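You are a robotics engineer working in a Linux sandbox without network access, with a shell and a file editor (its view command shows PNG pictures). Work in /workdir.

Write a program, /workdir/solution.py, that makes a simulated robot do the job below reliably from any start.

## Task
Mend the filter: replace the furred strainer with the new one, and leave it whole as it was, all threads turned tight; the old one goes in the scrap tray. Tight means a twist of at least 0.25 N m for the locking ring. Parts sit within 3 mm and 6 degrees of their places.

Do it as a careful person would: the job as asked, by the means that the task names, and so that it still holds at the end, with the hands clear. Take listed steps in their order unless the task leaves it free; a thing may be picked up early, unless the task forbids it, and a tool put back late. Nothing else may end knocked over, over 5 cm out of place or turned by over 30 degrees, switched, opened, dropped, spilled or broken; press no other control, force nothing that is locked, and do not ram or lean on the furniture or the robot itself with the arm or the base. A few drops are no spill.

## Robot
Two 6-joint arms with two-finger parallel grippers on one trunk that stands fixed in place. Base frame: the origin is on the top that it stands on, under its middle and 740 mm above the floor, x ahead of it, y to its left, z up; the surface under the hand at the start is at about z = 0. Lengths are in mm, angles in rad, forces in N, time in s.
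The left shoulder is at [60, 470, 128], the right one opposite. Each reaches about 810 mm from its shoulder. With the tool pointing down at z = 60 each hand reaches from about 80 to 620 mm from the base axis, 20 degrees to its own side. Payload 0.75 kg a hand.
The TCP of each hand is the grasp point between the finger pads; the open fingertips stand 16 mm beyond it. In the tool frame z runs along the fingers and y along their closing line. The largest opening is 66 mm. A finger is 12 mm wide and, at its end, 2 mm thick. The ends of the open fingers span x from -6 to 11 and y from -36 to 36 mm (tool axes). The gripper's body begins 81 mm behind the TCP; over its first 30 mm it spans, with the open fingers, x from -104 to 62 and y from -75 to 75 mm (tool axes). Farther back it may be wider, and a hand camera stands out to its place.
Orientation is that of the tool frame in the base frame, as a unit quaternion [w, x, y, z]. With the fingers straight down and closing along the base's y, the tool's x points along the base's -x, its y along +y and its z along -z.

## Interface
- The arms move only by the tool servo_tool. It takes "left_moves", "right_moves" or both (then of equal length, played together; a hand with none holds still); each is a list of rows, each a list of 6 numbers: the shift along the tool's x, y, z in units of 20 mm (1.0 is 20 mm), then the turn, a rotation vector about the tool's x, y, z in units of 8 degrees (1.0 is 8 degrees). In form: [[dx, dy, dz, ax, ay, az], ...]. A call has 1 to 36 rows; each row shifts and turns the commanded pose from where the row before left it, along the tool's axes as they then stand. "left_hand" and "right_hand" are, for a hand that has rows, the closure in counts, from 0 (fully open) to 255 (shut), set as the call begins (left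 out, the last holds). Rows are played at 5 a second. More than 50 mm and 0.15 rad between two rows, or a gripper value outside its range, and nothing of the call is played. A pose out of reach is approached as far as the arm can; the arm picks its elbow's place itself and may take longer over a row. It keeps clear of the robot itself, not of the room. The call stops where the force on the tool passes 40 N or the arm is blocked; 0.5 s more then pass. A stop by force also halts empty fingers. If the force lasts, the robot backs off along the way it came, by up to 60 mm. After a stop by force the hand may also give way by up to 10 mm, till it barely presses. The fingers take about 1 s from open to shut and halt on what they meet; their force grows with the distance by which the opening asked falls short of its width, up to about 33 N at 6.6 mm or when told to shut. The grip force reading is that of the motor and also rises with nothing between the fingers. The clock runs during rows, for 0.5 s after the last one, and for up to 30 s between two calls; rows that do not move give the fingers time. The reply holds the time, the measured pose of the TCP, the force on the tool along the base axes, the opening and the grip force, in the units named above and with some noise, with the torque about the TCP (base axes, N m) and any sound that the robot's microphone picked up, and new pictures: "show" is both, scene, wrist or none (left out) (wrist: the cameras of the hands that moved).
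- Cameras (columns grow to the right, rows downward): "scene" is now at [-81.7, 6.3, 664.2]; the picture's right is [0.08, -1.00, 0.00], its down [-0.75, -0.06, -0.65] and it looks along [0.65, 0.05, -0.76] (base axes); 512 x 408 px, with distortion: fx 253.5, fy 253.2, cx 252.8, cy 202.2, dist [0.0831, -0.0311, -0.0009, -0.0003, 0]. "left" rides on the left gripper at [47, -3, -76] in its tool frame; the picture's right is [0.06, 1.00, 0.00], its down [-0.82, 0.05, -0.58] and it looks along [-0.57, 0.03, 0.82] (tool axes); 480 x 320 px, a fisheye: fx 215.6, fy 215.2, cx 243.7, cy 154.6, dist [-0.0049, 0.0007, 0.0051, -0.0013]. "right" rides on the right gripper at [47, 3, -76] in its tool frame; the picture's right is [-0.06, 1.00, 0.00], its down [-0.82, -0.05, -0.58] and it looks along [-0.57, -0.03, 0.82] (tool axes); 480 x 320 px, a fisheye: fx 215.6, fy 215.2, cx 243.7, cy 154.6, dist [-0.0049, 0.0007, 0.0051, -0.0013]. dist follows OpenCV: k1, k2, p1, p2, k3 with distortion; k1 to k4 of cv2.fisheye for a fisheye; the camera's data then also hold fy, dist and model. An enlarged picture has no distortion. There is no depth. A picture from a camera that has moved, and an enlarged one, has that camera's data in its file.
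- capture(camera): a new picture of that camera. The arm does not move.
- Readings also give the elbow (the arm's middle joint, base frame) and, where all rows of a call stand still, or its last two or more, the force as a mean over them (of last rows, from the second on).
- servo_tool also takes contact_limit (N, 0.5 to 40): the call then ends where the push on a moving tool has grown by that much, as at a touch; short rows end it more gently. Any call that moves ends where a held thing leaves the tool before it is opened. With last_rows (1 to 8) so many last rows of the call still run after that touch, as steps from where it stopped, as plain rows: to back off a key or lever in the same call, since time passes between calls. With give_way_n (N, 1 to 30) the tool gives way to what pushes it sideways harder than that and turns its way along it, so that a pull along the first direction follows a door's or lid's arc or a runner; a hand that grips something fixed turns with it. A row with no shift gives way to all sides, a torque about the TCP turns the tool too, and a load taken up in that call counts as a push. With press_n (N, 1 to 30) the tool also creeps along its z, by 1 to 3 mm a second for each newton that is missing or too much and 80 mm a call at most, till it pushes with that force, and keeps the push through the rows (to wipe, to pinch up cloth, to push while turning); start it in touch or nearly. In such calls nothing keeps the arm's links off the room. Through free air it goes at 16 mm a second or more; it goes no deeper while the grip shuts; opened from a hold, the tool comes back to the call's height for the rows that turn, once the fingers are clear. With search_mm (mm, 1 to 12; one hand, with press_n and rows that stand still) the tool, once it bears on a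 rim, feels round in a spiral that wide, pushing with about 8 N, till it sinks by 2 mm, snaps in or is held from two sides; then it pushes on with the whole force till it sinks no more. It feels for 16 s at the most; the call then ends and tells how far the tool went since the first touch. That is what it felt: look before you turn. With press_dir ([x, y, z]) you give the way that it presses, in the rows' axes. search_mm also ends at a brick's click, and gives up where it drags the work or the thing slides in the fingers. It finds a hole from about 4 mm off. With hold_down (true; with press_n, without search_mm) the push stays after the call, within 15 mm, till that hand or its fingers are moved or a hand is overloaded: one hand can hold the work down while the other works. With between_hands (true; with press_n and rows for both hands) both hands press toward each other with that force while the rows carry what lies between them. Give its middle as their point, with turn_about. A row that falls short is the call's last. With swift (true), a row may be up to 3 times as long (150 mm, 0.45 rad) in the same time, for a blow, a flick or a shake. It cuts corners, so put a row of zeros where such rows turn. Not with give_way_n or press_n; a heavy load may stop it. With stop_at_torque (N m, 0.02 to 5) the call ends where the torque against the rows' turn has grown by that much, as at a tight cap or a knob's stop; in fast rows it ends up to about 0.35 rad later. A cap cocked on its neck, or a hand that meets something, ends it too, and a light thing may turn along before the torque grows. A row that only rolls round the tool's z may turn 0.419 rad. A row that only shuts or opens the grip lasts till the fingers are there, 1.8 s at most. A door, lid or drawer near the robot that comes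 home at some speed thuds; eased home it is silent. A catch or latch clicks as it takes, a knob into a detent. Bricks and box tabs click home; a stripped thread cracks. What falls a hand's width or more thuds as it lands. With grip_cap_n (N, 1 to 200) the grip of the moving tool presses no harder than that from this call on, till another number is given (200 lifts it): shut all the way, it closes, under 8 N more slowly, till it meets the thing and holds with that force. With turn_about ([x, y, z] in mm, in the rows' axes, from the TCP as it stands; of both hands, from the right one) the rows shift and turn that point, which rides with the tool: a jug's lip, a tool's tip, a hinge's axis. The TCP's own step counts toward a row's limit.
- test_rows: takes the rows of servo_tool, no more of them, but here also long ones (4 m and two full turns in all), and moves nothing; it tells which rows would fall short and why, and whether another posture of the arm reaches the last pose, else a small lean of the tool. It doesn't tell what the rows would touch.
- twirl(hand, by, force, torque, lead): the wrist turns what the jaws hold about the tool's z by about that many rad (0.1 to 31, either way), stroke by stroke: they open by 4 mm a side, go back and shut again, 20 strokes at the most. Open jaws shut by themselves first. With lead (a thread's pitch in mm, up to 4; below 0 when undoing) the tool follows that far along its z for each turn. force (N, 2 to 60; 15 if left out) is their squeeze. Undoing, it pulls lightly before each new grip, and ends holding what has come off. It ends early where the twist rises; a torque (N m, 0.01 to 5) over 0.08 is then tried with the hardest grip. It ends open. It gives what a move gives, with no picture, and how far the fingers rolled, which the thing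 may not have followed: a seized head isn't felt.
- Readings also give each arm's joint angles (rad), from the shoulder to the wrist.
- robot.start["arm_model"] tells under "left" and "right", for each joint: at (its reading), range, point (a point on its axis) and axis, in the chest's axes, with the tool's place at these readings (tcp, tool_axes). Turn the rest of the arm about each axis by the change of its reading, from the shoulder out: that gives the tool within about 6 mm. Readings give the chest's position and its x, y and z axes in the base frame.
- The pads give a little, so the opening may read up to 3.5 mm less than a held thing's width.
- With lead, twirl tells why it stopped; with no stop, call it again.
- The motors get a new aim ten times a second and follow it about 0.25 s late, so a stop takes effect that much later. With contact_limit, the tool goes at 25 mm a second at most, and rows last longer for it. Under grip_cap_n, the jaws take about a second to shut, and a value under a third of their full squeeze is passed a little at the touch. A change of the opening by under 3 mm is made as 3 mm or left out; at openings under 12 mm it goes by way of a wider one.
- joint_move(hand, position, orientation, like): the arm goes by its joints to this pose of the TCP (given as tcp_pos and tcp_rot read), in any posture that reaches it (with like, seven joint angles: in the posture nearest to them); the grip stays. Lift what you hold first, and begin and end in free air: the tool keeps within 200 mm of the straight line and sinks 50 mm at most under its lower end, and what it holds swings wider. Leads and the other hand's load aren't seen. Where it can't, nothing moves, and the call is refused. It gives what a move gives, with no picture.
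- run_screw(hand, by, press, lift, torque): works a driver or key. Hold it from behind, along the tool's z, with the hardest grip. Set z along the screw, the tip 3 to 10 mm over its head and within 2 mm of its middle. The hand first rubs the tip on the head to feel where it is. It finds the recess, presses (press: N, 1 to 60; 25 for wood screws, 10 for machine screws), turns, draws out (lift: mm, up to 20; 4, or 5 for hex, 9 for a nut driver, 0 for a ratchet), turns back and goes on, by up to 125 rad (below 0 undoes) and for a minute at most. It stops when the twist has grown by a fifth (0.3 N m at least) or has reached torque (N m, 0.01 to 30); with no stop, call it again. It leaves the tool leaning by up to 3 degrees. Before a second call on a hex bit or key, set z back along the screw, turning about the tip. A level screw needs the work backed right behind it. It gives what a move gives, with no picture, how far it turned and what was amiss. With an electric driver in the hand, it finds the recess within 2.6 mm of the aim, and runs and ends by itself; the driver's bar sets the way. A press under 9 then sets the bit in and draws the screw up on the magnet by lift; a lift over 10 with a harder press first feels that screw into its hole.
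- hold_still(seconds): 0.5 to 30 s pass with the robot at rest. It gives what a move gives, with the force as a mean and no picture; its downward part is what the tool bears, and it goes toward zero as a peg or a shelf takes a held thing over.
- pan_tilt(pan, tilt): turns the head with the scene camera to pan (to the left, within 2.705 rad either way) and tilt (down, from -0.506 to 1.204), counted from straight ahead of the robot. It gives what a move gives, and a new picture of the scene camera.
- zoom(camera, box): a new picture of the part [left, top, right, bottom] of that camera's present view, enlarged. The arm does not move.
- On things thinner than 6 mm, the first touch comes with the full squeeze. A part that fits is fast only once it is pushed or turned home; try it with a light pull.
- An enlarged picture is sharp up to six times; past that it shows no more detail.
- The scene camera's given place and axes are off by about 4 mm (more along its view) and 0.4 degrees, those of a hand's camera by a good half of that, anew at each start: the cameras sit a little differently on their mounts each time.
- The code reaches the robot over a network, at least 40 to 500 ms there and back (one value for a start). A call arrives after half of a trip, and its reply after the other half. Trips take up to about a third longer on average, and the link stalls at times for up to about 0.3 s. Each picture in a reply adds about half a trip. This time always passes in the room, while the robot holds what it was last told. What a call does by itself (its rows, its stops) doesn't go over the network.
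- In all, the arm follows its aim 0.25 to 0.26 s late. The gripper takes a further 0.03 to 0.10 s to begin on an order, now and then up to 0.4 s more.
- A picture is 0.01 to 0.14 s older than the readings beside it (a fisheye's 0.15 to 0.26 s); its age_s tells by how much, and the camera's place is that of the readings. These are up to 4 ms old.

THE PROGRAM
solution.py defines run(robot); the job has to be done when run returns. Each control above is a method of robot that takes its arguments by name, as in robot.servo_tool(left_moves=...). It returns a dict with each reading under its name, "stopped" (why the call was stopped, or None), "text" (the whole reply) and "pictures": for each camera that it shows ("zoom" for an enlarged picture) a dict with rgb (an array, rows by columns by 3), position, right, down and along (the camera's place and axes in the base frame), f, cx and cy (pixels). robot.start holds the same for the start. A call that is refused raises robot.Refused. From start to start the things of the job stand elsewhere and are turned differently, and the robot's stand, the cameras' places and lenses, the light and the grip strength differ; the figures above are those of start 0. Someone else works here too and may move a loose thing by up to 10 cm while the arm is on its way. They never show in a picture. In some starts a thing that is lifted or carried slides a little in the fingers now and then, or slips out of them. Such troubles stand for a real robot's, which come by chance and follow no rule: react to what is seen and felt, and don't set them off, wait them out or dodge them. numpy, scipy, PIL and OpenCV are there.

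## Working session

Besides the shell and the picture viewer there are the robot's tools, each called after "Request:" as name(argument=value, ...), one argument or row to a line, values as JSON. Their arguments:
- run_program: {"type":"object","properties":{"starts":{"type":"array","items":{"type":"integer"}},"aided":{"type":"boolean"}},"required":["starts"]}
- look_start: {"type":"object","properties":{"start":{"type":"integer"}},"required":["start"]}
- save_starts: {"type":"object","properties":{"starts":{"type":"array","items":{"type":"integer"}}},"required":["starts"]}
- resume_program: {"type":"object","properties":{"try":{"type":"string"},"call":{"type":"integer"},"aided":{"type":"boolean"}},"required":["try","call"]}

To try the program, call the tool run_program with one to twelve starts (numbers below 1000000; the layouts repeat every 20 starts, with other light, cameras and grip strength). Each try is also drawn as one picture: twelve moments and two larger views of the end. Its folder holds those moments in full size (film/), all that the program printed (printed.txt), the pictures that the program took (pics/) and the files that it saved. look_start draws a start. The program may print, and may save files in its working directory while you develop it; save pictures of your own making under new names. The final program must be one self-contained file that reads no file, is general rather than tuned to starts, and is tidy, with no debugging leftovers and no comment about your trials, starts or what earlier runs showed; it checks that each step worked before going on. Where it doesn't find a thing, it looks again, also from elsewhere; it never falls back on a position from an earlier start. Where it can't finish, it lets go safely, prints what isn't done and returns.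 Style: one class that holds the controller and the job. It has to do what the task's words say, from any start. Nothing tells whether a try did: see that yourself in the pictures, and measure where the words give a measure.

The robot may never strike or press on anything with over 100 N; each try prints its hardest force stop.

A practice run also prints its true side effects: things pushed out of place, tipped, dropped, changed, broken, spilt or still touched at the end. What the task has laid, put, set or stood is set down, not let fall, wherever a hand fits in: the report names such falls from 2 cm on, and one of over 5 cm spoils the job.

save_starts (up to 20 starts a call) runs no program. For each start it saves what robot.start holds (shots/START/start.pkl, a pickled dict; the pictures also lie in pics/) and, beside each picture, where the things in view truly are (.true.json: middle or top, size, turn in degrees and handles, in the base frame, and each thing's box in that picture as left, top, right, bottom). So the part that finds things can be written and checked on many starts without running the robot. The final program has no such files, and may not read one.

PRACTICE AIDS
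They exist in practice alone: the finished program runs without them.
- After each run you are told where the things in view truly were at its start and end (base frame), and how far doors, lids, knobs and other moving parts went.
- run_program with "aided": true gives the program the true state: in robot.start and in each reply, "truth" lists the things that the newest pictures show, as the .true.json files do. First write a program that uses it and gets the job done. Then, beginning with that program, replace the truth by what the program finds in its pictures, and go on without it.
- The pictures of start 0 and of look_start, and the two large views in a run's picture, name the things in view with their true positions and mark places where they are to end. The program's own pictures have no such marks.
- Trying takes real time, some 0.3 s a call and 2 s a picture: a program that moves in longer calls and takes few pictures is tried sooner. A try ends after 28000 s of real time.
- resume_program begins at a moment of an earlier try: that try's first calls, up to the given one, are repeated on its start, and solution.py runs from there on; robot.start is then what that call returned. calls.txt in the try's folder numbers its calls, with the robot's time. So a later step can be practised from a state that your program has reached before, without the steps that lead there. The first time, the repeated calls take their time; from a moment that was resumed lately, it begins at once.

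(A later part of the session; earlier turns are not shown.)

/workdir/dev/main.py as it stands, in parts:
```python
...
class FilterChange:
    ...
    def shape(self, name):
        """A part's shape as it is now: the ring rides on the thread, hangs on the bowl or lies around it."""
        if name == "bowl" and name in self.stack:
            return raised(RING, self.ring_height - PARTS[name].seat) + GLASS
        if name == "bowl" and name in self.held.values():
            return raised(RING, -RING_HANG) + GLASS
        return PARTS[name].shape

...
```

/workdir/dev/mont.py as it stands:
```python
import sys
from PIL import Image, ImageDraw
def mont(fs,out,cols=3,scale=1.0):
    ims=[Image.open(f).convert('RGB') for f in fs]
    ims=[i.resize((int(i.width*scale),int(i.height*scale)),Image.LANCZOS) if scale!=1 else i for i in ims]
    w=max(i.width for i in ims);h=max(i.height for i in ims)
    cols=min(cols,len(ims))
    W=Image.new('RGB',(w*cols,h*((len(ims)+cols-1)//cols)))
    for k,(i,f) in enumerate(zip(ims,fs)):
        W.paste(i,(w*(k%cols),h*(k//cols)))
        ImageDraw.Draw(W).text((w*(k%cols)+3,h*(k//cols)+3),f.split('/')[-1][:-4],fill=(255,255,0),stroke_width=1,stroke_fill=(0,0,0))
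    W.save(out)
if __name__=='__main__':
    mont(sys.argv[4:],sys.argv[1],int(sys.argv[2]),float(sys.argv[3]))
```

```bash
                ("fit the new strainer", lambda: self.install("new strainer")),
                ("fit the cap", lambda: self.install("cap")),
                ("fit the bowl", lambda: self.install("bowl")),
                ("tighten the ring", self.tighten),
                ("clear the hands", lambda: self.rest(self.active))]

    def run(self):
        for label, step in self.steps():
            step()


def run(robot):
    FilterChange(robot).run()
E
cat > dev/dbg2.py <<'E'

import pickle, os, time, traceback
np.set_printoptions(precision=2, suppress=True, linewidth=200)
TN = {'filter': 'inlet filter head', 'bowl': 'filter bowl', 'cap': 'centring cap', 'old strainer': 'furred strainer', 'ring': 'locking ring'}
class D(FilterChange):
    ncall = 0; npic = 0; truth = {}
    def debug(self, *a, picture=None):
        tag = ''
        if picture is not None:
            I = cv2.resize(picture['rgb'][:, :, ::-1], None, fx=1.5, fy=1.5, interpolation=cv2.INTER_CUBIC)
            for m, t in picture.get('marks', []):
                for q in t: cv2.circle(I, tuple(int(x) for x in (q * 1.5 + .25).round()), 2, (0, 255, 0), -1)
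                for q in m: cv2.circle(I, tuple(int(x) for x in (q * 1.5 + .25).round()), 1, (0, 0, 255), -1)
            os.makedirs('dbg', exist_ok=True); self.npic += 1
            tag = 'dbg/%03d_%d.jpg' % (self.ncall, self.npic); cv2.imwrite(tag, I, [1, 88])
        print('[%d]' % self.ncall, *[round(float(x), 2) if isinstance(x, (float, np.floating)) else x for x in a], tag, flush=True)
    def sight(self, camera, pose, shape, prior, *a, **k):
        self.keep = dict(camera=camera, pose=pose, cam=self.camera(camera), shape=[tuple(p) for p in shape], prior=prior, a=a, k=k)
        r = super().sight(camera, pose, shape, prior, *a, **k)
        pic = {x: v for x, v in self.lastzoom.items() if x != 'marks'}
        os.makedirs('sights', exist_ok=True)
        pickle.dump(dict(self.keep, picture=pic, result=r, truth=dict(self.truth), blocked=np.packbits(self.blocked(camera, pic, not k.get('is_load'))) if camera in HANDS else None), open('sights/%03d.pkl' % self.ncall, 'wb'))
        return r
    def debug_head(self, hand):
        t = self.truth.get(TN['filter'])
        e = (self.head()[:2] - t['centre'][:2], round((np.degrees(self.belief[-1]) - t['yaw'] + 90) % 180 - 90, 1)) if t else ''
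        print('      head', self.head()[:2], 'yaw %.1f' % np.degrees(self.belief[-1]), 'err', *e, 'off', self.belief[SLOT[hand]] * 1e3)
    def debug_part(self, name, pose):
        t = self.truth.get(TN.get(name, name)); e = ()
        if t:
            h = t['size'][2] / 2; e = ('err', moved(pose, UP * h) - t['centre'], 'true tilt', t['tilt'])
        print('      part', name, pose[:3, 3], 'tilt', np.degrees(pose[:2, 2]), *e)
    def debug_stroke(self, hand):
        t = self.truth.get(TN['ring']); u = self.truth.get(TN['filter'])
        print('[%d] stroke' % self.ncall, 'ring %.1f' % self.ring_height, 'p', self.point(hand) - self.ring_place(), 'F', self.force(hand), 'tw %.2f' % self.twist(hand), self.reading[hand + '_opening'],
              *(('T ring', t['yaw'], t['foot_top_z'][0], 'head', u['centre'][:2], u['yaw']) if t and u else ()))
    def call(self, name, **k):
        r = super().call(name, **k); self.ncall += 1
        if name == 'zoom': self.lastzoom = r['pictures']['zoom']
        for t in r.get('truth') or []: self.truth[t['name']] = t
        if r.get('stopped'): print('[%d] STOPPED' % self.ncall, name, r['stopped'])
        extra = [l for l in r['text'].split('\n') if l and not l.startswith(('clock', 'left', 'right', 'chest', 'head pan', 'taken')) and 'f, cx and cy' not in l]
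        if extra: print('[%d] TEXT' % self.ncall, name, extra)
        return r
    def checkpoint(self, name):
        pickle.dump({k: v for k, v in self.__dict__.items() if k != 'robot'}, open(name + '.pkl', 'wb'))
        print('CHECKPOINT', name, 'call', self.ncall, 'clock', self.reading.get('clock'), 'real %.0f' % (time.time() - T0), flush=True)
    @classmethod
    def restore(cls, robot, path):
        s = cls.__new__(cls); s.__dict__.update(pickle.load(open('/workdir/runs/' + path + '.pkl', 'rb'))); s.robot = robot
        return s
    @classmethod
    def fresh(cls, robot):
        s = cls(robot); s.truth = {t['name']: t for t in robot.start.get('truth', [])}
        return s
    def steps(self):
        def wrap(i, label, f):
            def g():
                self.checkpoint('c%d' % i); print('=====', label); return f()
            return label, g
        return [wrap(i, l, f) for i, (l, f) in enumerate(super().steps())][self.first:self.last]
T0 = time.time()
def run(robot):
    d = D.restore(robot, FROM) if FROM else D.fresh(robot)
    d.first = int(FROM[-1]) if FROM else 0; d.last = LAST
    d.run()
E
cat > dev/build.sh <<'E'
#!/bin/bash
# build.sh [RUN/cN|-] [last]   dev build ;  build.sh final
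cd /workdir
if [ "$1" = final ]; then grep -v '# DEBUG$' dev/main.py > solution.py; exit; fi
F=None; [ -n "$1" ] && [ "$1" != - ] && F="'$1'"
{ cat dev/main.py; echo "FROM = $F; LAST = ${2:-None}"; cat dev/dbg2.py; } > solution.py
E
chmod +x dev/build.sh; dev/build.sh - 1; python3 -c "import solution"
```

```text
(no output)
```

Request:
run_program(
  starts=[0,1,3,4,8,11],
  aided=true,
)

```text
start 0: the program ran to its end; ended at 19 s after 11 calls; force stops 0; side effects: none; picture: runs/016_start0/film.png
truly, at the start (base frame, mm): inlet filter head middle [314.0, -22.0, 36.0], turned -52.0 degrees; new strainer middle [278.0, 219.0, 43.0], turned -78.0 degrees; centring cap middle [314.0, -22.0, 136.0], turned -52.0 degrees; filter bowl middle [314.0, -22.0, 103.0], turned -52.0 degrees; locking ring middle [314.0, -22.0, 54.0], turned -52.0 degrees; furred strainer middle [314.0, -22.0, 97.0], turned -52.0 degrees; scrap top [329.0, -214.0, 4.0], turned -96.0 degrees; scrap tray middle [329.0, -214.0, 13.0], turned -96.0 degrees; cartridge tray middle [325.0, 285.0, 7.0], turned -78.0 degrees; filter leaflet middle [605.0, 40.0, 133.0], turned -90.0 degrees
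truly, at the end (base frame, mm): inlet filter head middle [314.0, -22.0, 36.0], turned -52.0 degrees; new strainer middle [278.0, 219.0, 43.0], turned -78.0 degrees; centring cap middle [314.0, -22.0, 136.0], turned -52.0 degrees; filter bowl middle [314.0, -22.0, 103.0], turned -52.0 degrees; locking ring middle [314.0, -22.0, 54.0], turned -52.0 degrees; furred strainer middle [314.0, -22.0, 97.0], turned -52.0 degrees; scrap top [329.0, -214.0, 4.0], turned -96.0 degrees; cartridge tray middle [325.0, 285.0, 7.0], turned -78.0 degrees; scrap tray middle [329.0, -214.0, 13.0], turned -96.0 degrees
CHECKPOINT c0 call 0 clock 0.0 real 0
===== find the things
[3] mount left [ 0.45 -1.51  0.44 -0.06  0.    0.13] 1.0 dbg/003_1.jpg
[6] mount right [-0.59  1.15 -2.93 -0.04 -0.03  0.04] 0.99 dbg/006_2.jpg
[9] sight scene blue [ -3.85 -14.9  -12.66   0.02  -0.53   1.8 ] [0.55 0.76 1.4  0.34 0.3  0.25] 0.82 dbg/009_3.jpg
      part filter [324.31 -24.35 -12.66] tilt [ 0.34 -0.42] err [ 10.52  -2.6  -13.17] true tilt 0
[10] sight scene red [ 7.32 -6.16 -7.11  0.15  0.79 -6.34] [0.73 0.34 1.04 0.35 0.28 0.17] 0.72 dbg/010_4.jpg
      part scrap tray [ 337.32 -216.16   -7.11] tilt [ 0.78 -0.2 ] err [ 8.49 -2.2  -7.61] true tilt 0
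[11] sight scene white [-5.63  0.03 -0.26 -0.02 -0.13  1.37] [ 1.69  0.18  2.55  0.23  0.34 11.06] 1.0 dbg/011_5.jpg
      part new strainer [283.12 217.2   -0.26] tilt [-0.13 -0.05] err [ 5.03 -1.84 -4.26] true tilt 0
[11] spot right [160. -85.] 30.15 dbg/011_6.jpg
[11] spot right [ 360. -390.] 30.31 dbg/011_7.jpg

start 1: the program ran to its end; ended at 20 s after 11 calls; force stops 0; side effects: none; picture: runs/016_start1/film.png
truly, at the start (base frame, mm): inlet filter head middle [385.0, 1.0, 36.0], turned -82.0 degrees; new strainer middle [278.0, 171.0, 43.0], turned -74.0 degrees; centring cap middle [385.0, 1.0, 136.0], turned -82.0 degrees; filter bowl middle [385.0, 1.0, 103.0], turned -82.0 degrees; locking ring middle [385.0, 1.0, 54.0], turned -82.0 degrees; furred strainer middle [385.0, 1.0, 97.0], turned -82.0 degrees; scrap top [322.0, -254.0, 4.0], turned -110.0 degrees; scrap tray middle [322.0, -254.0, 13.0], turned -110.0 degrees; cartridge tray middle [321.0, 240.0, 7.0], turned -74.0 degrees; filter leaflet middle [605.0, -10.0, 133.0], turned -90.0 degrees
truly, at the end (base frame, mm): inlet filter head middle [385.0, 1.0, 36.0], turned -82.0 degrees; new strainer middle [278.0, 171.0, 43.0], turned -74.0 degrees; centring cap middle [385.0, 1.0, 136.0], turned -82.0 degrees; filter bowl middle [385.0, 1.0, 103.0], turned -82.0 degrees; locking ring middle [385.0, 1.0, 54.0], turned -82.0 degrees; furred strainer middle [385.0, 1.0, 97.0], turned -82.0 degrees; scrap top [322.0, -254.0, 4.0], turned -110.0 degrees; scrap tray middle [322.0, -254.0, 13.0], turned -110.0 degrees; cartridge tray middle [321.0, 240.0, 7.0], turned -74.0 degrees
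CHECKPOINT c0 call 0 clock 0.0 real 0
===== find the things
[3] mount left [-3.52 -1.69  4.92  0.03 -0.    0.01] 1.0 dbg/003_1.jpg
[6] mount right [-0.68 -0.22  0.19 -0.   -0.01 -0.02] 1.0 dbg/006_2.jpg
[9] sight scene blue [-2.7  -5.71  3.69  0.32  0.13  5.92] [0.1  0.67 0.89 0.24 0.28 0.17] 0.99 dbg/009_3.jpg
      part filter [385.79  -2.53   3.69] tilt [0.31 0.16] err [ 0.98 -3.43  3.19] true tilt 0
[10] sight scene red [ 2.2  -2.17  3.4   0.55  0.    0.54] [0.19 0.66 0.85 0.19 0.27 0.16] 0.96 dbg/010_4.jpg
      part scrap tray [ 322.82 -258.74    3.4 ] tilt [ 0.52 -0.2 ] err [ 0.93 -4.78  2.9 ] true tilt 0
[11] sight scene white [-6.67 -0.57  2.46  0.01  0.09 -6.89] [ 2.02  0.26  3.16  0.31  0.36 10.15] 1.0 dbg/011_5.jpg
      part new strainer [282.17 168.72   2.46] tilt [0.09 0.02] err [ 4.23 -2.26 -1.54] true tilt 0
[11] spot right [220. -60.] 30.47 dbg/011_6.jpg
[11] spot right [  90. -180.] 31.56 dbg/011_7.jpg

start 3: the program ran to its end; ended at 14 s after 11 calls; force stops 0; side effects: none; picture: runs/016_start3/film.png
truly, at the start (base frame, mm): inlet filter head middle [401.0, 53.0, 36.0], turned -124.0 degrees; new strainer middle [271.0, 253.0, 43.0], turned -83.0 degrees; centring cap middle [401.0, 53.0, 136.0], turned -124.0 degrees; filter bowl middle [401.0, 53.0, 103.0], turned -124.0 degrees; locking ring middle [401.0, 53.0, 54.0], turned -124.0 degrees; furred strainer middle [401.0, 53.0, 97.0], turned -124.0 degrees; scrap top [333.0, -219.0, 4.0], turned -84.0 degrees; scrap tray middle [333.0, -219.0, 13.0], turned -84.0 degrees; cartridge tray middle [324.0, 315.0, 7.0], turned -83.0 degrees; filter leaflet middle [611.0, 28.0, 133.0], turned -90.0 degrees
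truly, at the end (base frame, mm): inlet filter head middle [401.0, 53.0, 36.0], turned -124.0 degrees; new strainer middle [271.0, 253.0, 43.0], turned -83.0 degrees; centring cap middle [401.0, 53.0, 136.0], turned -124.0 degrees; filter bowl middle [401.0, 53.0, 103.0], turned -124.0 degrees; locking ring middle [401.0, 53.0, 54.0], turned -124.0 degrees; furred strainer middle [401.0, 53.0, 97.0], turned -124.0 degrees; scrap top [333.0, -219.0, 4.0], turned -84.0 degrees; cartridge tray middle [324.0, 315.0, 7.0], turned -83.0 degrees; scrap tray middle [333.0, -219.0, 13.0], turned -84.0 degrees
CHECKPOINT c0 call 0 clock 0.0 real 0
===== find the things
[3] mount left [ 2.12 -0.98 -0.14  0.01  0.    0.05] 1.0 dbg/003_1.jpg
[6] mount right [-0.42 -2.09  1.42 -0.05  0.01  0.03] 0.99 dbg/006_2.jpg
[9] sight scene blue [-1.08 -4.96 -1.99  0.16 -0.12 -1.45] [0.69 0.88 1.4  0.29 0.27 0.23] 0.76 dbg/009_3.jpg
      part filter [403.59  56.41  -1.99] tilt [ 0.07 -0.19] err [ 2.63  3.29 -2.49] true tilt 0
[10] sight scene red [ 4.94 -9.65 -4.18  0.06  0.24 -5.52] [0.54 0.44 0.9  0.25 0.2  0.14] 0.97 dbg/010_4.jpg
      part scrap tray [ 336.76 -218.48   -4.18] tilt [ 0.24 -0.02] err [ 3.81  0.52 -4.68] true tilt 0
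[11] sight scene white [-3.88 -0.14  2.48  0.03  0.06  1.84] [ 1.91  0.22  2.76  0.28  0.35 11.27] 0.74 dbg/011_5.jpg
      part new strainer [272.92 257.64   2.48] tilt [0.06 0.01] err [ 1.96  4.64 -1.52] true tilt 0
[11] spot left [230.  80.] 30.19 dbg/011_6.jpg
[11] spot left [ 85. 180.] 31.14 dbg/011_7.jpg

start 4: the program ran to its end; ended at 15 s after 11 calls; force stops 0; side effects: none; picture: runs/016_start4/film.png
truly, at the start (base frame, mm): inlet filter head middle [317.0, 53.0, 36.0], turned -57.0 degrees; new strainer middle [227.0, 275.0, 43.0], turned -102.0 degrees; centring cap middle [317.0, 53.0, 136.0], turned -57.0 degrees; filter bowl middle [317.0, 53.0, 103.0], turned -57.0 degrees; locking ring middle [317.0, 53.0, 54.0], turned -57.0 degrees; furred strainer middle [317.0, 53.0, 97.0], turned -57.0 degrees; scrap top [292.0, -218.0, 4.0], turned -84.0 degrees; cartridge tray middle [297.0, 316.0, 7.0], turned -102.0 degrees; scrap tray middle [292.0, -218.0, 13.0], turned -84.0 degrees; filter leaflet middle [555.0, 40.0, 133.0], turned -90.0 degrees
truly, at the end (base frame, mm): inlet filter head middle [317.0, 53.0, 36.0], turned -57.0 degrees; new strainer middle [227.0, 275.0, 43.0], turned -102.0 degrees; centring cap middle [317.0, 53.0, 136.0], turned -57.0 degrees; filter bowl middle [317.0, 53.0, 103.0], turned -57.0 degrees; locking ring middle [317.0, 53.0, 54.0], turned -57.0 degrees; furred strainer middle [317.0, 53.0, 97.0], turned -57.0 degrees; scrap top [292.0, -218.0, 4.0], turned -84.0 degrees; cartridge tray middle [297.0, 316.0, 7.0], turned -102.0 degrees; scrap tray middle [292.0, -218.0, 13.0], turned -84.0 degrees
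CHECKPOINT c0 call 0 clock 0.0 real 0
===== find the things
[3] mount left [-1.06 -0.53  1.78  0.01 -0.01  0.05] 1.0 dbg/003_1.jpg
[6] mount right [ 1.5   2.56 -3.07  0.   -0.01 -0.02] 0.99 dbg/006_2.jpg
[9] sight scene blue [ 2.74 -4.56 -5.36  0.13  0.08 -2.93] [0.34 0.6  1.13 0.33 0.32 0.18] 0.86 dbg/009_3.jpg
      part filter [322.08  54.9   -5.36] tilt [0.06 0.14] err [ 5.12  1.99 -5.86] true tilt 0
[10] sight scene red [ 7.35 -9.81 -8.76  0.17  0.05 -5.47] [0.74 0.55 1.38 0.27 0.3  0.16] 0.86 dbg/010_4.jpg
      part scrap tray [ 299.15 -218.15   -8.76] tilt [ 0.08 -0.16] err [ 7.17 -0.19 -9.26] true tilt 0
[11] sight scene white [-0.98  0.82  0.42 -0.02 -0.13  2.09] [ 1.74  0.2   2.67  0.25  0.35 11.03] 1.0 dbg/011_5.jpg
      part new strainer [230.73 275.98   0.42] tilt [-0.11 -0.07] err [ 3.65  0.93 -3.58] true tilt 0
[11] spot left [150.  90.] 30.62 dbg/011_6.jpg
[11] spot left [415. 480.] 15.0 dbg/011_7.jpg

start 8: the program ran to its end; ended at 14 s after 11 calls; force stops 0; side effects: none; picture: runs/016_start8/film.png
truly, at the start (base frame, mm): inlet filter head middle [157.0, -46.0, 36.0], turned -63.0 degrees; new strainer middle [190.0, 232.0, 43.0], turned -103.0 degrees; centring cap middle [157.0, -46.0, 136.0], turned -63.0 degrees; filter bowl middle [157.0, -46.0, 103.0], turned -63.0 degrees; locking ring middle [157.0, -46.0, 54.0], turned -63.0 degrees; furred strainer middle [157.0, -46.0, 97.0], turned -63.0 degrees; scrap top [326.0, -255.0, 4.0], turned -85.0 degrees; scrap tray middle [326.0, -255.0, 13.0], turned -85.0 degrees; cartridge tray middle [261.0, 272.0, 7.0], turned -103.0 degrees; filter leaflet middle [556.0, -6.0, 133.0], turned -89.0 degrees
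truly, at the end (base frame, mm): inlet filter head middle [157.0, -46.0, 36.0], turned -63.0 degrees; new strainer middle [190.0, 232.0, 43.0], turned -103.0 degrees; centring cap middle [157.0, -46.0, 136.0], turned -63.0 degrees; filter bowl middle [157.0, -46.0, 103.0], turned -63.0 degrees; locking ring middle [157.0, -46.0, 54.0], turned -63.0 degrees; furred strainer middle [157.0, -46.0, 97.0], turned -63.0 degrees; scrap top [326.0, -255.0, 4.0], turned -85.0 degrees; cartridge tray middle [261.0, 272.0, 7.0], turned -103.0 degrees; scrap tray middle [326.0, -255.0, 13.0], turned -85.0 degrees
CHECKPOINT c0 call 0 clock 0.0 real 0
===== find the things
[3] mount left [ 3.05 -2.27 -1.88  0.03 -0.02 -0.01] 1.0 dbg/003_1.jpg
[6] mount right [-0.46 -1.98 -1.2   0.07 -0.01 -0.11] 0.99 dbg/006_2.jpg
[9] sight scene blue [-4.16  6.43 -5.86  0.08  0.02  2.62] [0.24 0.31 1.06 0.35 0.36 0.16] 0.82 dbg/009_3.jpg
      part filter [155.88 -46.46  -5.86] tilt [0.07 0.05] err [-1.08 -0.43 -6.36] true tilt 0
[10] sight scene red [ 8.14 -7.36 -8.41 -0.06  0.3   4.63] [0.58 0.37 0.88 0.22 0.2  0.13] 0.97 dbg/010_4.jpg
      part scrap tray [ 328.14 -257.36   -8.41] tilt [0.3  0.07] err [ 2.2  -2.35 -8.91] true tilt 0
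[11] sight scene white [-1.69  0.19  0.36  0.02 -0.17  1.  ] [ 1.49  0.19  2.73  0.25  0.33 11.31] 1.0 dbg/011_5.jpg
      part new strainer [186.58 231.07   0.36] tilt [-0.12 -0.13] err [-3.5  -1.02 -3.64] true tilt 0
[11] spot right [330. -65.] 30.1 dbg/011_6.jpg
[11] spot right [ 350. -435.] 32.35 dbg/011_7.jpg

start 11: the program ran to its end; ended at 14 s after 11 calls; force stops 0; side effects: none; picture: runs/016_start11/film.png
truly, at the start (base frame, mm): inlet filter head middle [345.0, 63.0, 36.0], turned -6.0 degrees; new strainer middle [256.0, 295.0, 43.0], turned -95.0 degrees; centring cap middle [345.0, 63.0, 136.0], turned -6.0 degrees; filter bowl middle [345.0, 63.0, 103.0], turned -6.0 degrees; locking ring middle [345.0, 63.0, 54.0], turned -6.0 degrees; furred strainer middle [345.0, 63.0, 97.0], turned -6.0 degrees; scrap top [320.0, -181.0, 4.0], turned -60.0 degrees; cartridge tray middle [321.0, 345.0, 7.0], turned -95.0 degrees; scrap tray middle [320.0, -181.0, 13.0], turned -60.0 degrees; filter leaflet middle [606.0, 107.0, 133.0], turned -91.0 degrees
truly, at the end (base frame, mm): inlet filter head middle [345.0, 63.0, 36.0], turned -6.0 degrees; new strainer middle [256.0, 295.0, 43.0], turned -95.0 degrees; centring cap middle [345.0, 63.0, 136.0], turned -6.0 degrees; filter bowl middle [345.0, 63.0, 103.0], turned -6.0 degrees; locking ring middle [345.0, 63.0, 54.0], turned -6.0 degrees; furred strainer middle [345.0, 63.0, 97.0], turned -6.0 degrees; scrap top [320.0, -181.0, 4.0], turned -60.0 degrees; cartridge tray middle [321.0, 345.0, 7.0], turned -95.0 degrees; scrap tray middle [320.0, -181.0, 13.0], turned -60.0 degrees
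CHECKPOINT c0 call 0 clock 0.0 real 0
===== find the things
[3] mount left [-3.5  -0.39 -1.21  0.1  -0.01 -0.11] 1.0 dbg/003_1.jpg
[6] mount right [ 0.54 -1.56  2.87  0.    0.01  0.  ] 1.0 dbg/006_2.jpg
[9] sight scene blue [-0.   -9.19  4.39  0.21  0.27 -5.68] [0.73 0.16 1.09 0.3  0.23 0.15] 0.91 dbg/009_3.jpg
      part filter [340.    70.81   4.39] tilt [ 0.26 -0.23] err [-4.84  7.67  3.89] true tilt 0
[10] sight scene red [-3.89 -4.36  1.43  0.39 -0.25 -4.34] [0.39 0.61 0.99 0.25 0.26 0.16] 1.0 dbg/010_4.jpg
      part scrap tray [ 319.25 -175.8     1.43] tilt [-0.   -0.46] err [-0.75  5.1   0.93] true tilt 0
[11] sight scene white [-1.75  0.43  0.91 -0.03  0.01 -4.84] [2.62 0.29 3.78 0.33 0.4  9.85] 0.71 dbg/011_5.jpg
      part new strainer [254.41 307.16   0.91] tilt [-0.01  0.03] err [-1.6  12.18 -3.09] true tilt 0
[11] spot left [165.  70.] 30.0 dbg/011_6.jpg
[11] spot left [ 65. 195.] 15.08 dbg/011_7.jpg
```

```bash
cd /workdir
python3 dev/mont.py /tmp/a.png 6 0.42 runs/016_start{0,3,4,11}/dbg/0{03_1,06_2,09_3,10_4,11_5}.jpg; python3 - <<'E'
import cv2,numpy as np,glob
rows=[]
for s in (0,4,8,11):
    ov=cv2.imread(sorted(glob.glob(f'/workdir/runs/016_start{s}/pics/*_zoom.png'))[2])
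    a=[cv2.resize(cv2.rotate(cv2.imread(f'/workdir/runs/016_start{s}/dbg/011_{k}.jpg'),cv2.ROTATE_90_COUNTERCLOCKWISE)[:,::-1],(600,310)) for k in(6,7)]
    rows.append(np.hstack([cv2.resize(ov,(int(ov.shape[1]*310/ov.shape[0]),310))]+a)); print(ov.shape)
w=max(r.shape[1] for r in rows)
cv2.imwrite('/tmp/b.png',np.vstack([np.pad(r,((0,0),(0,w-r.shape[1]),(0,0))) for r in rows]))
E
```

```text
(410, 512, 3)
(410, 512, 3)
(410, 512, 3)
(410, 512, 3)
```

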